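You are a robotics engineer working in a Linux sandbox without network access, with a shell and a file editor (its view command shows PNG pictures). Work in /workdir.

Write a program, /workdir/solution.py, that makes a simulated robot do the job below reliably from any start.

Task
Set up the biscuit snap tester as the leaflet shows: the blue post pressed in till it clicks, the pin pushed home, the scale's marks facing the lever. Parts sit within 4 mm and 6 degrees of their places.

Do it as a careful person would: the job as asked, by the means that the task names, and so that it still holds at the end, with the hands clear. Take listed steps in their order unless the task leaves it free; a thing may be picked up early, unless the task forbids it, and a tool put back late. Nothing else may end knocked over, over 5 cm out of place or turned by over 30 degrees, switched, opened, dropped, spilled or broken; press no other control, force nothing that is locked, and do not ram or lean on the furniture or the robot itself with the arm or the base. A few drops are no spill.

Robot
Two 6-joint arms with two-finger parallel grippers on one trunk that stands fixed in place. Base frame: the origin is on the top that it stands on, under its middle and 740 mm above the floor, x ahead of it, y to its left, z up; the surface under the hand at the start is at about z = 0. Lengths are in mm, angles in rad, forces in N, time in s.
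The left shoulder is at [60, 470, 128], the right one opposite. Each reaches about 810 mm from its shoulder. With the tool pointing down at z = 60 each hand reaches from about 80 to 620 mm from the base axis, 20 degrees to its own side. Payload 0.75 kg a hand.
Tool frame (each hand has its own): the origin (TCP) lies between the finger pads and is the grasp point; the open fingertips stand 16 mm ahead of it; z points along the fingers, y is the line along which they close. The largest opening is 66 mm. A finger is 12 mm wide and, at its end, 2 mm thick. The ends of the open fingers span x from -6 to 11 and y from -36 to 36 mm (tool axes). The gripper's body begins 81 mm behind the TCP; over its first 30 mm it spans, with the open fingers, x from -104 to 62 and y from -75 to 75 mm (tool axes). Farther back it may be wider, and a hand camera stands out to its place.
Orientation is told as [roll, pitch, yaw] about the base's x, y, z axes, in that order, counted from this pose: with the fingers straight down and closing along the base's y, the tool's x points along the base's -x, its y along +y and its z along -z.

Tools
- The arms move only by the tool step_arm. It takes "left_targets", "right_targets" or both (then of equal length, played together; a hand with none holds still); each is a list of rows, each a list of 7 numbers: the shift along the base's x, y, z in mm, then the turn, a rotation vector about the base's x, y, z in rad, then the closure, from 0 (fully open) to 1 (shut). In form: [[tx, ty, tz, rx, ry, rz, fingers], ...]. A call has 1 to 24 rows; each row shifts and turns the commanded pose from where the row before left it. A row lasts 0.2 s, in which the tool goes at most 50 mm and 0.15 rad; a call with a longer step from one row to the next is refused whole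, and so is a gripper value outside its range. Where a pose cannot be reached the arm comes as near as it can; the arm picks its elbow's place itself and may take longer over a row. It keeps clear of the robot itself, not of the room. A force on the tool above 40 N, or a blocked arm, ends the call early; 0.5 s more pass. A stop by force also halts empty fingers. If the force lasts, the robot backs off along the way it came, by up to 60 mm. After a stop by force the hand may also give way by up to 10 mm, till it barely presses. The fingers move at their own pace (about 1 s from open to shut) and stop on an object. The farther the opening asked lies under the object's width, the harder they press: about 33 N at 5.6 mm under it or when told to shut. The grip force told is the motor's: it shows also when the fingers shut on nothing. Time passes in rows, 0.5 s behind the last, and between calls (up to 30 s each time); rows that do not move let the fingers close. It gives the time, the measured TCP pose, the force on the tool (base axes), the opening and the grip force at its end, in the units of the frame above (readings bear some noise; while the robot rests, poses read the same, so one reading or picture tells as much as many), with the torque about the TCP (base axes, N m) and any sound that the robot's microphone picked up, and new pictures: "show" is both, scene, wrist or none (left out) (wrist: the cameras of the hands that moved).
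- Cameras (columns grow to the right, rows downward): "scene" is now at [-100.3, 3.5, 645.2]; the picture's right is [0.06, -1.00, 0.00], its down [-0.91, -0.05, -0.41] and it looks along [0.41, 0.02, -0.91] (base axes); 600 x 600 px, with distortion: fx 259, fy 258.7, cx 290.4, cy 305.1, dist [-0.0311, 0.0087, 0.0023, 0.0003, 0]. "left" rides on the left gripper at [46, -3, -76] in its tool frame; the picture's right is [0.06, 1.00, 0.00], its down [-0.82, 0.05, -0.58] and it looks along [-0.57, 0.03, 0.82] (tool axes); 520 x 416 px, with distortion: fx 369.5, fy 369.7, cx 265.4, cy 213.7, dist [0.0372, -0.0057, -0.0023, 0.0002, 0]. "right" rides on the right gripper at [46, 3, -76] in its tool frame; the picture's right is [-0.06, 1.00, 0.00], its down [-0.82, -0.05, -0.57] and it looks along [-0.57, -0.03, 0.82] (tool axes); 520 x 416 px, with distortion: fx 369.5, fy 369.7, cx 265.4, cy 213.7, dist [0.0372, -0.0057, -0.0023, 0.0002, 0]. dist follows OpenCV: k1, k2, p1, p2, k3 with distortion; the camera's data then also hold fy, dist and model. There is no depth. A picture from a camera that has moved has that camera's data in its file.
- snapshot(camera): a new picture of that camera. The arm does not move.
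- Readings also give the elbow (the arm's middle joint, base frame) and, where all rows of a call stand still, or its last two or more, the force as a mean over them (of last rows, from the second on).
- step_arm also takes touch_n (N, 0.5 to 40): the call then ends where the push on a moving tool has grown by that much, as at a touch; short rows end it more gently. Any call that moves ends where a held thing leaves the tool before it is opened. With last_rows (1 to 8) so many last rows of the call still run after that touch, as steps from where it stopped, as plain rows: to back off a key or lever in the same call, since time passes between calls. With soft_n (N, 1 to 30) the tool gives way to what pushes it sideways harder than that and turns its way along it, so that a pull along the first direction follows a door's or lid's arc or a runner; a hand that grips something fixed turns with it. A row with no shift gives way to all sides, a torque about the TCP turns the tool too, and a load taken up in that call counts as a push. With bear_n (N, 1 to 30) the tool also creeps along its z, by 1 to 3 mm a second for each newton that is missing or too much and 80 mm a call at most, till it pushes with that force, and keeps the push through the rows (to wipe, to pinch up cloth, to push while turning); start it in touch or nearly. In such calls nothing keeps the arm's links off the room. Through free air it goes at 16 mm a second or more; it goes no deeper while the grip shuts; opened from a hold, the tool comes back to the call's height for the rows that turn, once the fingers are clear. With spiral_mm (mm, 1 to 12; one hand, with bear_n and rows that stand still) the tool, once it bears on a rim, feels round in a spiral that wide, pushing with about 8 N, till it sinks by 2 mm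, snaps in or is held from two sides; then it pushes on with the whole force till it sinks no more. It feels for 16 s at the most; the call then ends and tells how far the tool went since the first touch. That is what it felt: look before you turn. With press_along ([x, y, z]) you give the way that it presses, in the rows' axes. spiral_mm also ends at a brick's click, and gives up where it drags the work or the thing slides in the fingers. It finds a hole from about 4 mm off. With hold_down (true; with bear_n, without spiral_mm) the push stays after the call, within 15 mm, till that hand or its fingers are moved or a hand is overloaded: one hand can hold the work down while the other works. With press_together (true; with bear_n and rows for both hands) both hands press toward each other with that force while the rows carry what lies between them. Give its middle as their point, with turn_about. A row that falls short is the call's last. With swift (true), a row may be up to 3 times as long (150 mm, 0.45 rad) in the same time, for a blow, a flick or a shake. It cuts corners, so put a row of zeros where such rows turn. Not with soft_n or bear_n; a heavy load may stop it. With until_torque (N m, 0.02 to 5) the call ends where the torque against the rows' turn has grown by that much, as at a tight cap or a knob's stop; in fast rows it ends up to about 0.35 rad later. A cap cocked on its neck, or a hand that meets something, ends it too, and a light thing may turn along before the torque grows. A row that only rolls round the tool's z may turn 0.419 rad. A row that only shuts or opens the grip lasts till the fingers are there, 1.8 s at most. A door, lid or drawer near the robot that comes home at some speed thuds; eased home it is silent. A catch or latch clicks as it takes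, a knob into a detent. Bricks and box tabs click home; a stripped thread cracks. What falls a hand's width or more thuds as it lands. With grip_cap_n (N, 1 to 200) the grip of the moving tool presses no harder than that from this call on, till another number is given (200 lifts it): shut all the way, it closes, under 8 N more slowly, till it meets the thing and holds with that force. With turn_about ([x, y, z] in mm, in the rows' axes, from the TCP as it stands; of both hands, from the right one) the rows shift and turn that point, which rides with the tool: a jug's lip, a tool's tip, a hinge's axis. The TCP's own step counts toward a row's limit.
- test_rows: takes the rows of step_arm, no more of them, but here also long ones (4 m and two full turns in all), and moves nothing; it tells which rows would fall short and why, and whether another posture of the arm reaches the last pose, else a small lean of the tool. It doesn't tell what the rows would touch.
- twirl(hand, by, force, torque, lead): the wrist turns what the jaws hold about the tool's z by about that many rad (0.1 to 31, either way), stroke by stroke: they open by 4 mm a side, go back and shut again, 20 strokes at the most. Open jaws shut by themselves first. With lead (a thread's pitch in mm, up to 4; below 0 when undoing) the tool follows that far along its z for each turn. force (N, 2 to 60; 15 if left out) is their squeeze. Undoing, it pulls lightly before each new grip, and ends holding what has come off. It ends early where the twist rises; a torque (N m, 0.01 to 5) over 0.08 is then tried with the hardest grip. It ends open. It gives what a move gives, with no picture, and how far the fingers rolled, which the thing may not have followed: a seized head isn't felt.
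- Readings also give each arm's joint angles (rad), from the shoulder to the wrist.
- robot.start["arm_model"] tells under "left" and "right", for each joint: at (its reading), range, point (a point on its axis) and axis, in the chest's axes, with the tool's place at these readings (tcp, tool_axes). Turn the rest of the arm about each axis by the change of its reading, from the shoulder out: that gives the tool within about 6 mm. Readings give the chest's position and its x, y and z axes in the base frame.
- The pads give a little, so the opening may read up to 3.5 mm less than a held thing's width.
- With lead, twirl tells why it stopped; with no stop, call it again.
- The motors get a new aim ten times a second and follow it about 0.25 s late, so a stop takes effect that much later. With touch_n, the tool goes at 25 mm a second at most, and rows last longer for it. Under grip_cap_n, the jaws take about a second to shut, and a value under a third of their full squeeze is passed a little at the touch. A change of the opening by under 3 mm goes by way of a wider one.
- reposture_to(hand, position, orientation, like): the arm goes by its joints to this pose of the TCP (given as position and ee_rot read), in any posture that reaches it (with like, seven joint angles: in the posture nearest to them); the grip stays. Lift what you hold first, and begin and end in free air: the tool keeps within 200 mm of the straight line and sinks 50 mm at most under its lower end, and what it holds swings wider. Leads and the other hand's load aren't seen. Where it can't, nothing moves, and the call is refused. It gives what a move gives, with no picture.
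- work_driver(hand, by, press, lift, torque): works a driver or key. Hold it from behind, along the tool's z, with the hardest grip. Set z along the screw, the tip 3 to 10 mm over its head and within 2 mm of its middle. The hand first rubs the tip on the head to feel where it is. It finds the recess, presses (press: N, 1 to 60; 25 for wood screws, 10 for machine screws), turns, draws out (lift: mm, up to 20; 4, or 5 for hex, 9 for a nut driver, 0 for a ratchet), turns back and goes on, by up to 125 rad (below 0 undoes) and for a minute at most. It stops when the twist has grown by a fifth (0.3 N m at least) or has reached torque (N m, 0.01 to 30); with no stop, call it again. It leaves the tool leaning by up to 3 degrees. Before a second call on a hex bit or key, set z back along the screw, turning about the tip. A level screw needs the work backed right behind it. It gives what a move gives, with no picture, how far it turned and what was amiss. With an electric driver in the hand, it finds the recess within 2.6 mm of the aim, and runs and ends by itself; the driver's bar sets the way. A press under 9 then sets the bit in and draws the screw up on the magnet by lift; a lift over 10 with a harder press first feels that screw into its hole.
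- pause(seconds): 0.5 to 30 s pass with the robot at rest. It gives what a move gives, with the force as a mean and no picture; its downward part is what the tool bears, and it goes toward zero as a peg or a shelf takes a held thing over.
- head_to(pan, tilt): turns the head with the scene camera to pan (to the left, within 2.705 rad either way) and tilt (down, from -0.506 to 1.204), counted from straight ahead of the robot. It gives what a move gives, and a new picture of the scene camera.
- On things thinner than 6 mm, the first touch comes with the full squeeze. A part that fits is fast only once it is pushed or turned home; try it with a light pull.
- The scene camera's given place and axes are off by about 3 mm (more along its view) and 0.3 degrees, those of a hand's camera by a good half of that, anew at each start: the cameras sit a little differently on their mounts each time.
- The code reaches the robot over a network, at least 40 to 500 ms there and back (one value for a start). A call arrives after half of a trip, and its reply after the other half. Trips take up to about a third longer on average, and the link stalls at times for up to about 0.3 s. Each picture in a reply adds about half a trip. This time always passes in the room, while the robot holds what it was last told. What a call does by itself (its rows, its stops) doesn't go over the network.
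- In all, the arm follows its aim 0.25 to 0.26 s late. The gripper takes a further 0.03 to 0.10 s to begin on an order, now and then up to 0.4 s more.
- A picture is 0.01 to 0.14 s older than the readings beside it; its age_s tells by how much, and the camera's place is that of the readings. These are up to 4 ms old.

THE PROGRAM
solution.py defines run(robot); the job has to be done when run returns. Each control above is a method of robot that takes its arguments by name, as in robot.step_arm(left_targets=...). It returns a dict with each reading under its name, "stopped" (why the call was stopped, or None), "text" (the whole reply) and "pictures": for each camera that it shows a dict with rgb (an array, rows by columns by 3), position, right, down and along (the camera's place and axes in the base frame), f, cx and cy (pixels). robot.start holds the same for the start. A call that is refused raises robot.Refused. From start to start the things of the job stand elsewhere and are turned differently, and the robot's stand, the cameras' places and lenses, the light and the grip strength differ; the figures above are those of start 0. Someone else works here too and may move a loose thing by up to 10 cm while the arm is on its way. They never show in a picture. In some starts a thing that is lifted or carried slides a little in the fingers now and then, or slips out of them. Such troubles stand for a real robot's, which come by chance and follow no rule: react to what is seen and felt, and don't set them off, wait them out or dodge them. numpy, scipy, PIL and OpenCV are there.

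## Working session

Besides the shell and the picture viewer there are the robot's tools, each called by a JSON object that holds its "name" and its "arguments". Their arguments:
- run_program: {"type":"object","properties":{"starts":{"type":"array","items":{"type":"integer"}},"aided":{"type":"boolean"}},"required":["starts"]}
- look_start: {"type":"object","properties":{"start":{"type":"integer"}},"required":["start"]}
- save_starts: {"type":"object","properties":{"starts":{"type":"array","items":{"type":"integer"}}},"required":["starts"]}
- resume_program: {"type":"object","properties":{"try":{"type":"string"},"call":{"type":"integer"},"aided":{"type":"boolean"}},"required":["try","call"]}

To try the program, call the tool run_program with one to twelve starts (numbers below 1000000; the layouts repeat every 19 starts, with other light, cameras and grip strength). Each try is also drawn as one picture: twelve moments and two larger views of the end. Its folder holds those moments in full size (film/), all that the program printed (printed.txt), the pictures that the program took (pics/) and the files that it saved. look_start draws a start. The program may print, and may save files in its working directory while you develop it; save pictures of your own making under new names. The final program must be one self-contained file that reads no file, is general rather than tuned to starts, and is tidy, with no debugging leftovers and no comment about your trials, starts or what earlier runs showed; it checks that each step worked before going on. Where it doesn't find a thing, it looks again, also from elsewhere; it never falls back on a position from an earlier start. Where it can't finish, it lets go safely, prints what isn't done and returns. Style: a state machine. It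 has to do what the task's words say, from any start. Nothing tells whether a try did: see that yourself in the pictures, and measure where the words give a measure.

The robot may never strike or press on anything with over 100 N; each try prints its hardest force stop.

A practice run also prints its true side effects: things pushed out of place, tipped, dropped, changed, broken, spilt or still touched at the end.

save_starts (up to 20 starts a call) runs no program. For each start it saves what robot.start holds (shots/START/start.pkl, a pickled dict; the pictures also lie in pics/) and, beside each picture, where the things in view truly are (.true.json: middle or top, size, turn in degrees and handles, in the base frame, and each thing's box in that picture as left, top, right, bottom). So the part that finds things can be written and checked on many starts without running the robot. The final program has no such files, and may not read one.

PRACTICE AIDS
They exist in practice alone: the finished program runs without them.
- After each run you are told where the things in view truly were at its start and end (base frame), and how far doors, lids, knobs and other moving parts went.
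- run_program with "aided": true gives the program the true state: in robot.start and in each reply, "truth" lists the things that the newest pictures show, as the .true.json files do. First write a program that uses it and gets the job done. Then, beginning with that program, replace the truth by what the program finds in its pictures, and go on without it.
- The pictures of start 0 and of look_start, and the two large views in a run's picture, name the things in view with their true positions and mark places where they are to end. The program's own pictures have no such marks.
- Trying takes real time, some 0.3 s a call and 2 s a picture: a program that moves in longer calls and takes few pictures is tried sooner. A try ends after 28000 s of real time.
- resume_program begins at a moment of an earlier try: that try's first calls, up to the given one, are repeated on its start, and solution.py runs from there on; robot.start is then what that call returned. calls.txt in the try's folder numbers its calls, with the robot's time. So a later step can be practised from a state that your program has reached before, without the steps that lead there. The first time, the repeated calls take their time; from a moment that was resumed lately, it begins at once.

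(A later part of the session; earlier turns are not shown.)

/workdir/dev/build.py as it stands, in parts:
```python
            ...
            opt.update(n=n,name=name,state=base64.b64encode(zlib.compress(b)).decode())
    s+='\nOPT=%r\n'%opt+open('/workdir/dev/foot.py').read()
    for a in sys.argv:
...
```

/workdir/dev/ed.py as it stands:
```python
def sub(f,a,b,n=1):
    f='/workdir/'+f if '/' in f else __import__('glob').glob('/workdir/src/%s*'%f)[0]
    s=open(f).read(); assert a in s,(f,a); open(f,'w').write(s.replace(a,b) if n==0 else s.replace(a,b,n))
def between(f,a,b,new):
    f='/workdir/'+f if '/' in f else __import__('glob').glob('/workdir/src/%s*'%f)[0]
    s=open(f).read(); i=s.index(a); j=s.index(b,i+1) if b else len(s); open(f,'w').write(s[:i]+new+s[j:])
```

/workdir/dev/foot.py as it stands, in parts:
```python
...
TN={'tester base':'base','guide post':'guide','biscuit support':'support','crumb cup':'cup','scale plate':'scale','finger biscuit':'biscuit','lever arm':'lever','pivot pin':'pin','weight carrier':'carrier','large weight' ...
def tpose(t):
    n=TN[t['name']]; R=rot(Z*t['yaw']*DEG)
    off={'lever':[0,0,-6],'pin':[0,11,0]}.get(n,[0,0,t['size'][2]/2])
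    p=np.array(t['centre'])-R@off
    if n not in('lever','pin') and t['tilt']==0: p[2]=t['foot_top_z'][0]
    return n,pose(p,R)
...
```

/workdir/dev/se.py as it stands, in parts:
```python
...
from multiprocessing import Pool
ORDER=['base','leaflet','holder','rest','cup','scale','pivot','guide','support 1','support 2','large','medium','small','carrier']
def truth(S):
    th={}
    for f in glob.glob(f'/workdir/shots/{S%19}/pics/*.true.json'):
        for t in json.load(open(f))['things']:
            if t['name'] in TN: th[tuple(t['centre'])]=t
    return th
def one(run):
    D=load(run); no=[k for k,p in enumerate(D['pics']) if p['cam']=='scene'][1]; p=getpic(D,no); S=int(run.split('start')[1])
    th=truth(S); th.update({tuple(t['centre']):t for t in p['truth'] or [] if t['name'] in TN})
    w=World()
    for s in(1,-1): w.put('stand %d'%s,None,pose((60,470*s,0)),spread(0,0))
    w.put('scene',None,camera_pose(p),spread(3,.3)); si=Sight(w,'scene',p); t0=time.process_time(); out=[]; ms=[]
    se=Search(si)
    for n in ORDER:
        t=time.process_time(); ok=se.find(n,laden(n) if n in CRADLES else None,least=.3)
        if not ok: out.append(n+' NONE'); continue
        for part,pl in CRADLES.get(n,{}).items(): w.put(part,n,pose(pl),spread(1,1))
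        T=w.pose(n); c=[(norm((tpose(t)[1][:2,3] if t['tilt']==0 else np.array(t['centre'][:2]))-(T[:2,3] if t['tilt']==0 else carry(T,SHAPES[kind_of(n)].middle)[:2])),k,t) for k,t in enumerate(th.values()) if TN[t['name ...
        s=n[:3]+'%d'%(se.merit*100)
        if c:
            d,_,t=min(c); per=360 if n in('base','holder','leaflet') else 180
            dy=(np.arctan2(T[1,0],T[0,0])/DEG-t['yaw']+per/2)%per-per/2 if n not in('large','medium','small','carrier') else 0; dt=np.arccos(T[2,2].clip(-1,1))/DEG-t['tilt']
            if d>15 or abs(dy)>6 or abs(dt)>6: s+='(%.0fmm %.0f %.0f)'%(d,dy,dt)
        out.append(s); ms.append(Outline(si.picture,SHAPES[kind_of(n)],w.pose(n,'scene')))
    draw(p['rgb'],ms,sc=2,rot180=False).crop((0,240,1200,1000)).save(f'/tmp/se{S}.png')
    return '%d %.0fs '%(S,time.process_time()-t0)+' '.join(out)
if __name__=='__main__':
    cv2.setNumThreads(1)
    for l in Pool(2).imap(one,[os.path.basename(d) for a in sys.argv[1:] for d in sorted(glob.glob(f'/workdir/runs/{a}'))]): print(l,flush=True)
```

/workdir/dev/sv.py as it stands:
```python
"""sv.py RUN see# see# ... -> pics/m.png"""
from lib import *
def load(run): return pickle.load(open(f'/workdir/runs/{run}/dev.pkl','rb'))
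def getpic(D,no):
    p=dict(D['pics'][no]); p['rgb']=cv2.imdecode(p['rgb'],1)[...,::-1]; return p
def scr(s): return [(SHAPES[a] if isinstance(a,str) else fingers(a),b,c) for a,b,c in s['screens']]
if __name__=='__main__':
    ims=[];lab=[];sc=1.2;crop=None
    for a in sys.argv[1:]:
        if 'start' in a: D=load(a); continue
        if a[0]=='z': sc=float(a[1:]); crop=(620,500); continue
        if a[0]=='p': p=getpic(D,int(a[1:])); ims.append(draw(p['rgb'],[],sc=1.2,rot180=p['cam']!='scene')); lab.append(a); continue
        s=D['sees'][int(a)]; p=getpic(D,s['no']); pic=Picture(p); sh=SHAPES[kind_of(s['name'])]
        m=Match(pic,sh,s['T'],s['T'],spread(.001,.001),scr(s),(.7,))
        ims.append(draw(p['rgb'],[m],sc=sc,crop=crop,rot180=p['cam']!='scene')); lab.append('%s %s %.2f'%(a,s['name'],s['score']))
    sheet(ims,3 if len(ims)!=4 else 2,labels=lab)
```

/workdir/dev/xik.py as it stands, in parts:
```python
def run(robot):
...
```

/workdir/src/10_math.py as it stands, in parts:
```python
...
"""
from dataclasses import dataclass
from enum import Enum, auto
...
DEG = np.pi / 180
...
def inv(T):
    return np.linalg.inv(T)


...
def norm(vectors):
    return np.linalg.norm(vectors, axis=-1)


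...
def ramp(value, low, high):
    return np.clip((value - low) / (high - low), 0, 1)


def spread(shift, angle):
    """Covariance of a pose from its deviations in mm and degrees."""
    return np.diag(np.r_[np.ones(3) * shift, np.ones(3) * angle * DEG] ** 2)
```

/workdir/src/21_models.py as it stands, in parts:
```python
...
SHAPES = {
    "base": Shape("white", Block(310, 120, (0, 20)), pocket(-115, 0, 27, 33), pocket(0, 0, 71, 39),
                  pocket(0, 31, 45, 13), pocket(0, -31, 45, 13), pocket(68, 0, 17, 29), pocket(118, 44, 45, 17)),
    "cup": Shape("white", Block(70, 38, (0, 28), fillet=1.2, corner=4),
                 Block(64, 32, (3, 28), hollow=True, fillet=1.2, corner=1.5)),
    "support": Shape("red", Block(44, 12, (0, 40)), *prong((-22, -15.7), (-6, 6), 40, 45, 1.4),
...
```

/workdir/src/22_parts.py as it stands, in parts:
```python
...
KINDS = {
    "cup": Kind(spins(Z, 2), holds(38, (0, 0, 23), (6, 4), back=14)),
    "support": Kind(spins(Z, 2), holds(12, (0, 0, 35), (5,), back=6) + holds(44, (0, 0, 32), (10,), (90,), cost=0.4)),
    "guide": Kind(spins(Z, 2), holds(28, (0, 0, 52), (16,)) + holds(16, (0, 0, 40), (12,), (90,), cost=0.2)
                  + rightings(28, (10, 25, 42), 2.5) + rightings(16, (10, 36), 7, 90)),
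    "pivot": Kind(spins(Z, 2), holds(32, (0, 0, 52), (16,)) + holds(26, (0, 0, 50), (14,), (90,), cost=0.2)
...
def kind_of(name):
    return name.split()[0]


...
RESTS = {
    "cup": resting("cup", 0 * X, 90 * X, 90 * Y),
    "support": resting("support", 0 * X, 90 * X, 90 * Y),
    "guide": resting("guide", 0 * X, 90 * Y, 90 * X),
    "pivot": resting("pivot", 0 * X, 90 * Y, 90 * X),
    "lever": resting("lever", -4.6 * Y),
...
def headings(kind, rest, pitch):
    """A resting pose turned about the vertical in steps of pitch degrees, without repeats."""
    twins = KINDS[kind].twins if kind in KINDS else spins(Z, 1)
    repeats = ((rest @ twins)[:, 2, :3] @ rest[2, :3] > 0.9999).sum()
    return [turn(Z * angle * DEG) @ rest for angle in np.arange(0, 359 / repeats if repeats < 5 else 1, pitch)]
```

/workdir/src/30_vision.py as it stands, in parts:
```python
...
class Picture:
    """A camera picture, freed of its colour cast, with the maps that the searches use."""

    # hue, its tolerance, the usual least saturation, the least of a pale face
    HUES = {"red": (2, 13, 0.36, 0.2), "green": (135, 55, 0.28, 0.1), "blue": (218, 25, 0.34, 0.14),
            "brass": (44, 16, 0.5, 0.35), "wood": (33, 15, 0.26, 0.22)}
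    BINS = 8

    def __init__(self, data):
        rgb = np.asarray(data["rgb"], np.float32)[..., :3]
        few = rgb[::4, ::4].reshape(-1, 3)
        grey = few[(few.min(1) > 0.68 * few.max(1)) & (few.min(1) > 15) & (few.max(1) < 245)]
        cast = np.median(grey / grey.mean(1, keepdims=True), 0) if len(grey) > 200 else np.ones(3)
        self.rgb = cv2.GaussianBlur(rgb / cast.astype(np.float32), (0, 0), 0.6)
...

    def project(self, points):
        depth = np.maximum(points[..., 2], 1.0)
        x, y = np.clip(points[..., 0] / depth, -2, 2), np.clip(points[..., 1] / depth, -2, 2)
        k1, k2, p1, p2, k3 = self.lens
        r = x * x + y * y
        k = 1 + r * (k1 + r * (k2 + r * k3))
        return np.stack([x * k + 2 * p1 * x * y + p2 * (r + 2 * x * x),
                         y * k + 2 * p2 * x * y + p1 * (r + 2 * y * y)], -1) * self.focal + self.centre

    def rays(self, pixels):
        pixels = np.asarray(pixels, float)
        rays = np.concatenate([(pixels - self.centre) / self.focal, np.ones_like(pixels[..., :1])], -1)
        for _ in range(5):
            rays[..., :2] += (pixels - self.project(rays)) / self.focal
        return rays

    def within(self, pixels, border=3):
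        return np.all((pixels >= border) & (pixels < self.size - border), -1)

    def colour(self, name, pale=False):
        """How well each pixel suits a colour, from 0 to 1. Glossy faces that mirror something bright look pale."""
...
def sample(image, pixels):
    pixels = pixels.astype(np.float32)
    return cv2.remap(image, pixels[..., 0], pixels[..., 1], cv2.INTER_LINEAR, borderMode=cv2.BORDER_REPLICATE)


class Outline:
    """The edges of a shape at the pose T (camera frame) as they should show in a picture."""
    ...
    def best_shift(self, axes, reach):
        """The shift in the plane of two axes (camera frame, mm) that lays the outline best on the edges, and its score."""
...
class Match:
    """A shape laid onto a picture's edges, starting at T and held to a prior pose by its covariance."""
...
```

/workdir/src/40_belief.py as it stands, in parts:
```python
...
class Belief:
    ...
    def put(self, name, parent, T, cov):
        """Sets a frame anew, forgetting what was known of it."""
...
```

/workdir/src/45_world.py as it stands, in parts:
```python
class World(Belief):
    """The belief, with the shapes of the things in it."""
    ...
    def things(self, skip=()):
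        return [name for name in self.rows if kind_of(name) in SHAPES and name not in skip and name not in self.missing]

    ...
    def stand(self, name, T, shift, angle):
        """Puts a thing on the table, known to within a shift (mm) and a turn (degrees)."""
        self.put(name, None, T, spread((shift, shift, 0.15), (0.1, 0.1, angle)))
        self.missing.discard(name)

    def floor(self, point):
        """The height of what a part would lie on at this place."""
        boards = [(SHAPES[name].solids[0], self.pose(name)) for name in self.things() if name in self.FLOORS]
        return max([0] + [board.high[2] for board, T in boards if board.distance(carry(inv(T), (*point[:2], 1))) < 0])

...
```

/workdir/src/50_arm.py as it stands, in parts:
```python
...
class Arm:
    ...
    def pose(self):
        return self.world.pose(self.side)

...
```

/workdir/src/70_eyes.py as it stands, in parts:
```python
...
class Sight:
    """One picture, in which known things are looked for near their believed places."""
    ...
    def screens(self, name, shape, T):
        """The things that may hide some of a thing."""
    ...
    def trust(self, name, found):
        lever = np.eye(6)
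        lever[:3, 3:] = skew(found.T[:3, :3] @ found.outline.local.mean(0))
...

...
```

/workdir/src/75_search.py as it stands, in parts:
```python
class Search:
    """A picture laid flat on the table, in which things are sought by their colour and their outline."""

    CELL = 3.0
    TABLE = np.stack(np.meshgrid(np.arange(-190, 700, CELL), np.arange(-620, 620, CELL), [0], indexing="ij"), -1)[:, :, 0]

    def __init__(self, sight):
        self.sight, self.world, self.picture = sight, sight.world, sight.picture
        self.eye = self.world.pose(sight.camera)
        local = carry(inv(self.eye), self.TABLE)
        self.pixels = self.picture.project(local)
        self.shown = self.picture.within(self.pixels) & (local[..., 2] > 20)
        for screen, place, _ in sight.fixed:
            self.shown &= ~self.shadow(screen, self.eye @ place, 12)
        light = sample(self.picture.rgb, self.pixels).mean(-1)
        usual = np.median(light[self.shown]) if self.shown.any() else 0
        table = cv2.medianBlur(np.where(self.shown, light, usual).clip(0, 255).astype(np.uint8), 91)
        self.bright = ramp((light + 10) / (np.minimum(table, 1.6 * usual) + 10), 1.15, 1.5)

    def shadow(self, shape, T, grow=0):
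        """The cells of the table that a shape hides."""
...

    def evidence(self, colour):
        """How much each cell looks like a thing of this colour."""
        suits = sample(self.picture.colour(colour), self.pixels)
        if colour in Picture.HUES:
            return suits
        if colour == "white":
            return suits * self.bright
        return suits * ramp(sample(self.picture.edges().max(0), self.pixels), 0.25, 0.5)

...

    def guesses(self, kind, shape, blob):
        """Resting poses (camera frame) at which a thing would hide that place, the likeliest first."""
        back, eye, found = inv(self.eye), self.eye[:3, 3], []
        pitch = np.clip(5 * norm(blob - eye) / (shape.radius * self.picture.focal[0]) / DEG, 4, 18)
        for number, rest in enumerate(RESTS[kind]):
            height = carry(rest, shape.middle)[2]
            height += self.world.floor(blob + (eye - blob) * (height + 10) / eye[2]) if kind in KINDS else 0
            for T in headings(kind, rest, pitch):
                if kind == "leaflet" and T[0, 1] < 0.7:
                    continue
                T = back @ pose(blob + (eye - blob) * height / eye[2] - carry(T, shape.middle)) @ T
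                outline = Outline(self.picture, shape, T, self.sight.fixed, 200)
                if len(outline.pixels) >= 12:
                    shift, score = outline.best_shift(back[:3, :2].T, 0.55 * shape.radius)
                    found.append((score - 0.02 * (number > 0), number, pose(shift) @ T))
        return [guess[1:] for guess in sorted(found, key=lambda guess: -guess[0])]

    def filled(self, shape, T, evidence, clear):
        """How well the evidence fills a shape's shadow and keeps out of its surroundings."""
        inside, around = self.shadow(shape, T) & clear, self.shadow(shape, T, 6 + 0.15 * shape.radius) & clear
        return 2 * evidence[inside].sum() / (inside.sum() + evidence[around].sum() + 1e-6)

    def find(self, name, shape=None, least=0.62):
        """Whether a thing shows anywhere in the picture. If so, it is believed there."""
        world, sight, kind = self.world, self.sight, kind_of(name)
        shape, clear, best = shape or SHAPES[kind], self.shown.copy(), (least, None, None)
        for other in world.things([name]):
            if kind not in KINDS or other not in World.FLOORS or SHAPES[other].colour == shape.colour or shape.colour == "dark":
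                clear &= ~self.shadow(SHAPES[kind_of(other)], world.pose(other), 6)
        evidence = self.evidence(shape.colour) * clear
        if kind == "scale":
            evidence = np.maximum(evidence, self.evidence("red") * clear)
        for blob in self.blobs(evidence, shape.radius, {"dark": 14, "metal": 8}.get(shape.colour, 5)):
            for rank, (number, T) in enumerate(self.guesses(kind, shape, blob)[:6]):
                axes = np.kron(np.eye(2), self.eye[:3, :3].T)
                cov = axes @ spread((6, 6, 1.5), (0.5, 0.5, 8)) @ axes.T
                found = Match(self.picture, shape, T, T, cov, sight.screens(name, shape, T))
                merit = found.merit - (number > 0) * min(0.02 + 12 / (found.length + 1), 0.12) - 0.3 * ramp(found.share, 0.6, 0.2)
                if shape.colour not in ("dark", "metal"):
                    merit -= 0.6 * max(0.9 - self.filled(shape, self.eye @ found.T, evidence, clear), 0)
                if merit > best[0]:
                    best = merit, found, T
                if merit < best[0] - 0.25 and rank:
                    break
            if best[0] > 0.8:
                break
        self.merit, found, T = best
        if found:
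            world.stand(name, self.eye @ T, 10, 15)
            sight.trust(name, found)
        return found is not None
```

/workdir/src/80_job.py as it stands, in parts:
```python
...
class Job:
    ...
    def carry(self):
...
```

View /workdir/pics/m.png

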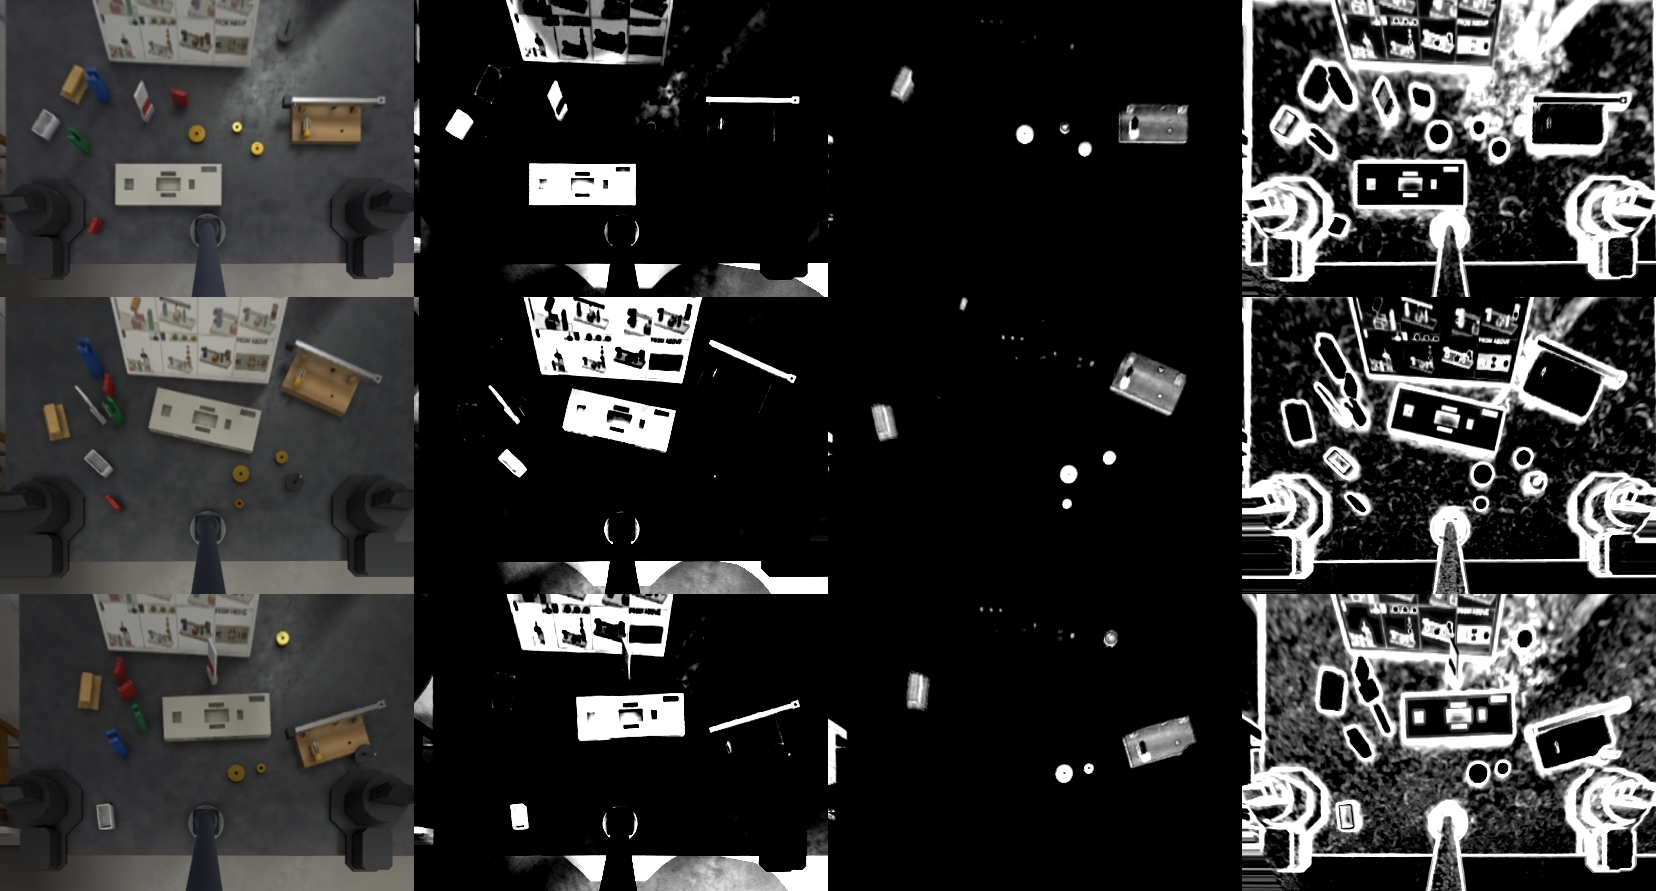

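```bash
cd /workdir && python3 - <<'E'
import sys; sys.path.insert(0,'/workdir/dev')
from ed import *
sub('30','"brass": (44, 16, 0.5, 0.35)','"brass": (50, 18, 0.45, 0.3)')
sub('75','np.arange(-190, 700','np.arange(-75, 700')
sub('75','''        light = sample(self.picture.rgb, self.pixels).mean(-1)
''','''        self.light = light = sample(self.picture.rgb, self.pixels).mean(-1)
''')
between('75','    def evidence(','    def guesses(','''    def evidence(self, colour, clear):
        """How much each clear cell looks like a thing of this colour. The dark carrier shows by its round rim."""
        if colour in Picture.HUES:
            return sample(self.picture.colour(colour), self.pixels) * clear
        if colour != "dark":
            return sample(self.picture.colour("white"), self.pixels) * self.bright * clear
        gx, gy = np.gradient(cv2.GaussianBlur(np.log(self.light + 25), (0, 0), 0.7))
        field = (gx + 1j * gy) ** 2 / (gx ** 2 + gy ** 2 + 0.02 ** 2) * clear
        x, y = np.mgrid[-12:13, -12:13] * self.CELL
        ring = np.exp(2j * np.arctan2(y, x) - ((np.hypot(x, y) - 26) / 6) ** 2)
        votes = cv2.filter2D(field.real, -1, ring.real) + cv2.filter2D(field.imag, -1, ring.imag)
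        return cv2.dilate(ramp(votes / np.abs(ring).sum(), 0.03, 0.4), np.ones((7, 7)))

    def blobs(self, evidence, size, most=10):
        """The places on the table with the most evidence for a thing of this radius."""
        blur = min(0.35 * size, 40) / self.CELL
        peaks = cv2.GaussianBlur(evidence.astype(np.float32), (0, 0), blur, borderType=cv2.BORDER_CONSTANT)
        if size < 100:
            peaks *= peaks == cv2.dilate(peaks, np.ones((5, 5)))
        for _ in range(most):
            cell = np.unravel_index(peaks.argmax(), peaks.shape)
            if peaks[cell] < 0.04:
                return
            yield self.TABLE[cell]
            peaks[norm(self.TABLE - self.TABLE[cell]) < min(0.7 * size, 100)] = 0

''')
sub('75','''        evidence = self.evidence(shape.colour) * clear
''','''        evidence = self.evidence(shape.colour, clear)
''')
sub('75','self.evidence("red") * clear','self.evidence("red", clear)')
sub('75',', {"dark": 14, "metal": 8}.get(shape.colour, 5))',')')
sub('75','''        return [guess[1:] for guess in sorted(found, key=lambda guess: -guess[0])]''','''        return [guess[1:] for guess in sorted(found, key=lambda guess: -guess[0]) if guess[0] > 0.3]''')
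sub('75','''                clear &= ~self.shadow(SHAPES[kind_of(other)], world.pose(other), 6)''','''                clear &= ~self.hidden(other)''')
sub('75','''    def evidence(''','''    def hidden(self, name):
        if name not in self.masks:
            self.masks[name] = self.shadow(SHAPES[kind_of(name)], self.world.pose(name), 7)
        return self.masks[name]

    def evidence(''')
sub('75','''sight.picture
        self.eye = self.world.pose(sight.camera)''','''sight.picture
        self.eye, self.masks = self.world.pose(sight.camera), {}''')
sub('75','''            sight.trust(name, found)
''','''            sight.trust(name, found)
            self.masks.pop(name, None)
''')
sub('75','if best[0] > 0.8:','if best[0] > (0.7 if shape.radius > 100 else 0.8):')
sub('75','''not in ("dark", "metal"):''','''not in ("dark", "metal") and kind != "leaflet":''')
E
export OMP_NUM_THREADS=1 OPENBLAS_NUM_THREADS=1; time python3 dev/se.py '009*' 008_start11 008_start12
```

```text
0 14s bas77 lea73 hol84 res69 cup93 sca82 piv79 gui83 sup85 sup89 lar77 med71 sma67 car66(29mm 0 0)
1 11s bas90 lea71 hol82 res81 cup87 sca81 piv79 gui81 sup84 sup86 lar76 med80 sma78 car85
10 15s bas86 lea70 hol83 res81 cup89 sca88 piv78 gui79 sup86 sup88 lar77 med83 sma81 car56(4mm 0 29)
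13 42s bas90 lea76 hol63 res84 cup87 sca59 piv80 gui90 sup85 sup77 lar85 med74 sma78 car62(133mm 0 -28)
14 12s bas92 lea77 hol82 res86 cup88 sca92 piv89 gui85 sup87 sup86 lar80 med81 sma79 car81
2 14s bas91 lea73 hol72 res87 cup87 sca87 piv77 gui88 sup87 sup84 lar84 med78 sma70 car80
3 23s bas96 lea75(17mm 0 0) hol83 res78 cup81 sca81 piv79 gui87 sup85 sup85 lar85 med74 sma74 car73
4 23s bas93 lea79 hol81 res76 cup88 sca86 piv76 gui83 sup81 sup72 lar73 med75 sma77 car78
5 11s bas91 lea80 hol76 res87 cup85 sca83 piv81 gui84 sup85 sup86 lar75 med84 sma74 car49(1112mm 0 -27)
6 11s bas94 lea73 hol75 res76 cup83 sca81 piv82 gui81 sup88 sup90 lar82 med83 sma84 car78
8 10s bas89 lea87 hol72 res89 cup88 sca81 piv90 gui80 sup86 sup82 lar73 med68 sma75 car83
9 8s bas85 lea76 hol82 res88 cup84 sca83 piv80 gui81 sup89 sup83 lar76 med77 sma77 car82
11 14s bas87 lea76 hol79 res78 cup83 sca81 piv82 gui78(4mm -7 0) sup85 sup73 lar80 med67 sma75 car81
12 42s bas95 lea77 hol65 res83 cup89 sca93 piv90 gui75 sup88 sup84 lar74 med68 sma69 car74
real	2m25.135s
user	4m10.860s
sys	0m2.223s
```

```bash
cd /workdir && python3 - <<'E'
import sys; sys.path.insert(0,'/workdir/dev')
from ed import *
between('75','    def guesses(','    def filled(','''    def guesses(self, kind, shape, blob, rest):
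        """The likeliest poses (camera frame) at which a thing that rests in this way would hide that place."""
        back, eye, found = inv(self.eye), self.eye[:3, 3], []
        pitch = np.clip(5 * norm(blob - eye) / (shape.radius * self.picture.focal[0]) / DEG, 4, 18)
        height = carry(rest, shape.middle)[2]
        height += self.world.floor(blob + (eye - blob) * (height + 10) / eye[2]) if kind in KINDS else 0
        for T in headings(kind, rest, pitch):
            if kind == "leaflet" and T[0, 1] < 0.7:
                continue
            T = back @ pose(blob + (eye - blob) * height / eye[2] - carry(T, shape.middle)) @ T
            outline = Outline(self.picture, shape, T, self.sight.fixed, 200)
            if len(outline.pixels) >= 12:
                shift, score = outline.best_shift(back[:3, :2].T, 0.55 * shape.radius)
                found.append((score, pose(shift) @ T))
        return [T for score, T in sorted(found, key=lambda guess: -guess[0])[:4] if score > 0.3]

''')
between('75','    def find(',None,'''    def find(self, name, shape=None):
        """Whether a thing shows anywhere in the picture. If so, it is believed there."""
        world, sight, kind = self.world, self.sight, kind_of(name)
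        shape, clear, dull = shape or SHAPES[kind], self.shown.copy(), kind in ("carrier", "lever", "leaflet")
        for other in world.things([name]):
            if other not in World.FLOORS or kind not in KINDS or shape.colour in ("white", "metal", SHAPES[other].colour):
                clear &= ~self.hidden(other)
        evidence = self.evidence(shape.colour, clear)
        if kind == "scale":
            evidence = np.maximum(evidence, self.evidence("red", clear))
        axes = np.kron(np.eye(2), self.eye[:3, :3].T)
        cov, best = axes @ spread((6, 6, 1.5), (0.5, 0.5, 8)) @ axes.T, (0.0, None, None)
        for blob in self.blobs(evidence, shape.radius):
            for fallen, rest in enumerate(RESTS[kind]):
                for T in self.guesses(kind, shape, blob, rest):
                    found = Match(self.picture, shape, T, T, cov, sight.screens(name, shape, T))
                    merit = found.merit - bool(fallen) * min(0.02 + 12 / (found.length + 1), 0.12)
                    merit -= 0.3 * ramp(found.share, 0.65, 0.25)
                    if not dull:
                        merit -= 0.6 * max(0.9 - self.filled(shape, self.eye @ found.T, evidence, clear), 0)
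                    if merit > best[0]:
                        best = merit, found, T
                    if merit < max(best[0], 0.6) - 0.25:
                        break
            if best[0] > (0.7 if shape.radius > 100 else 0.8):
                break
        self.merit, found, T = best
        if self.merit < (0.68 if kind == "carrier" else 0.56):
            return False
        world.stand(name, self.eye @ T, 10, 15)
        sight.trust(name, found)
        self.masks.pop(name, None)
        return True

''')
sub('dev/se.py',',least=.3)',')'); sub('dev/se.py',"n+' NONE'","n+' NONE%d'%(se.merit*100)")
E
cat > dev/sw.py <<'E'
"""sw.py RUNGLOB: search in the first wrist pictures vs truth (all other things known)"""
from se import *
def one(run):
    D=load(run); S=int(run.split('start')[1]); th=truth(S); th.update({tuple(t['centre']):t for t in D['pics'][3]['truth'] or [] if t['name'] in TN}); out=[]; t0=time.process_time()
    T={}
    for t in th.values():
        n,W=tpose(t)
        if n=='support': n+=' 2' if 'support 1' in T else ' 1'
        T[n]=W,t
    for s in [s for s in D['sees'] if s['name']=='base'][:2]:
        p=getpic(D,s['no']); eye=T['base'][0]@inv(s['T'])
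        for n in T:
            if n in('base','leaflet','holder','rest','lever','pin','biscuit'): continue
            w=World()
            for k in(1,-1): w.put('stand %d'%k,None,pose((60,470*k,0)),spread(0,0))
            w.put('cam',None,eye,spread(1,.3))
            for o in T:
                if o!=n: w.stand(o,T[o][0],1,1)
            si=Sight(w,'cam',p,scr(s)[:1]); se=Search(si); share=Outline(si.picture,SHAPES[kind_of(n)],inv(eye)@T[n][0],si.screens(n,SHAPES[kind_of(n)],inv(eye)@T[n][0])).share
            ok=se.find(n)
            if ok:
                d=norm(carry(w.pose(n),SHAPES[kind_of(n)].middle)-T[n][1]['centre']); dt=np.arccos(w.pose(n)[2,2].clip(-1,1))/DEG-T[n][1]['tilt']
                out.append('%s%d'%(n[:3],se.merit*100)+('' if d<12 and abs(dt)<8 else '(FALSE p%d %.0fmm %.0f sh%.1f)'%(s['no'],d,dt,share)))
            elif share>.7: out.append('%s MISS%d(p%d)'%(n,se.merit*100,s['no']))
            elif se.merit>.5: out.append('[%s%d]'%(n[:3],se.merit*100))
    return '%d %.0fs '%(S,time.process_time()-t0)+' '.join(out)
if __name__=='__main__':
    cv2.setNumThreads(1)
    for l in Pool(2).imap(one,[os.path.basename(d) for a in sys.argv[1:] for d in sorted(glob.glob(f'/workdir/runs/{a}'))]): print(l,flush=True)
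E
export OMP_NUM_THREADS=1 OPENBLAS_NUM_THREADS=1; time python3 dev/sw.py '009*'
```

```text
0 161s lar93 lar67
1 162s lar80 piv59 lar93 med88 sma75
10 177s lar84
13 204s [car51] [car51] lar92 sma80
14 159s [car50] lar65 piv61(FALSE p5 18mm 0 sh0.7)
2 178s sup58 lar80 lar89
Still running in the background as job /tmp/bash_jobs.1000/070a6373a9cb (pid 3186).
```

```bash
cd /workdir && kill -- -$(cat /tmp/bash_jobs.1000/070a6373a9cb/pid); python3 - <<'E'
import sys; sys.path.insert(0,'/workdir/dev')
from ed import *
sub('10','from dataclasses','from copy import copy\nfrom dataclasses')
sub('30','''    def project(self, points):''','''    def halved(self):
        half = copy(self)
        half.rgb, half.focal, half.centre, half.maps = cv2.pyrDown(self.rgb), self.focal / 2, self.centre / 2, {}
        half.size = np.array(half.rgb.shape[1::-1])
        return half

    def project(self, points):''')
between('30','    def rays(','    def within(','')
sub('75','''        local = carry(inv(self.eye)''','''        self.coarse = self.picture if sight.camera == "scene" else self.picture.halved()
        local = carry(inv(self.eye)''')
sub('75','shape.radius * self.picture.focal[0]','shape.radius * self.coarse.focal[0]')
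sub('75','Outline(self.picture, shape, T, self.sight.fixed, 200)','Outline(self.coarse, shape, T, self.sight.fixed, 200)')
sub('75','def blobs(self, evidence, size, most=10):','def blobs(self, evidence, size, most=7):')
sub('75','peaks[cell] < 0.04','peaks[cell] < 0.08')
E
export OMP_NUM_THREADS=1 OPENBLAS_NUM_THREADS=1; time timeout 500 python3 dev/sw.py '009_start[0-4]' 009_start14
```

```text
0 16s lar93 lar67
1 17s lar80 piv60 lar93 med88 sma75
2 19s sup57 lar80 lar89
3 19s sup76 med86 sma80 sup69 med87
4 16s 
14 18s [car50] lar64 piv79
real	0m58.726s
user	1m45.182s
sys	0m0.261s
```

```bash
cd /workdir && wc -l src/* && ls dev runs
```

```text
   80 src/10_math.py
   56 src/15_kinematics.py
  150 src/20_shapes.py
   67 src/21_models.py
  134 src/22_parts.py
  226 src/30_vision.py
   70 src/40_belief.py
   45 src/45_world.py
  211 src/50_arm.py
   94 src/60_plan.py
   65 src/70_eyes.py
  117 src/75_search.py
  323 src/80_job.py
 1638 total
dev:
a.py
ba.py
build.py
ed.py
ev.py
f1.py
f2.py
f3.py
f4.py
f5.py
f6.py
fake.py
foot.py
h1.py
kin.py
lay.py
lg
lib.py
m.py
mont.py
p3.py
p4.py
pl.py
se.py
su.py
sv.py
sw.py
t1.py
t2.py
t3.py
t4.py
v.py
x5.py
xik.py

runs:
003_start11
004_start4
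005_start17
006_start16
006_start17
006_start18
007_start16
008_start11
008_start12
008_start2
009_start0
009_start1
009_start10
009_start13
009_start14
009_start2
009_start3
009_start4
009_start5
009_start6
009_start8
009_start9
010_start2
```

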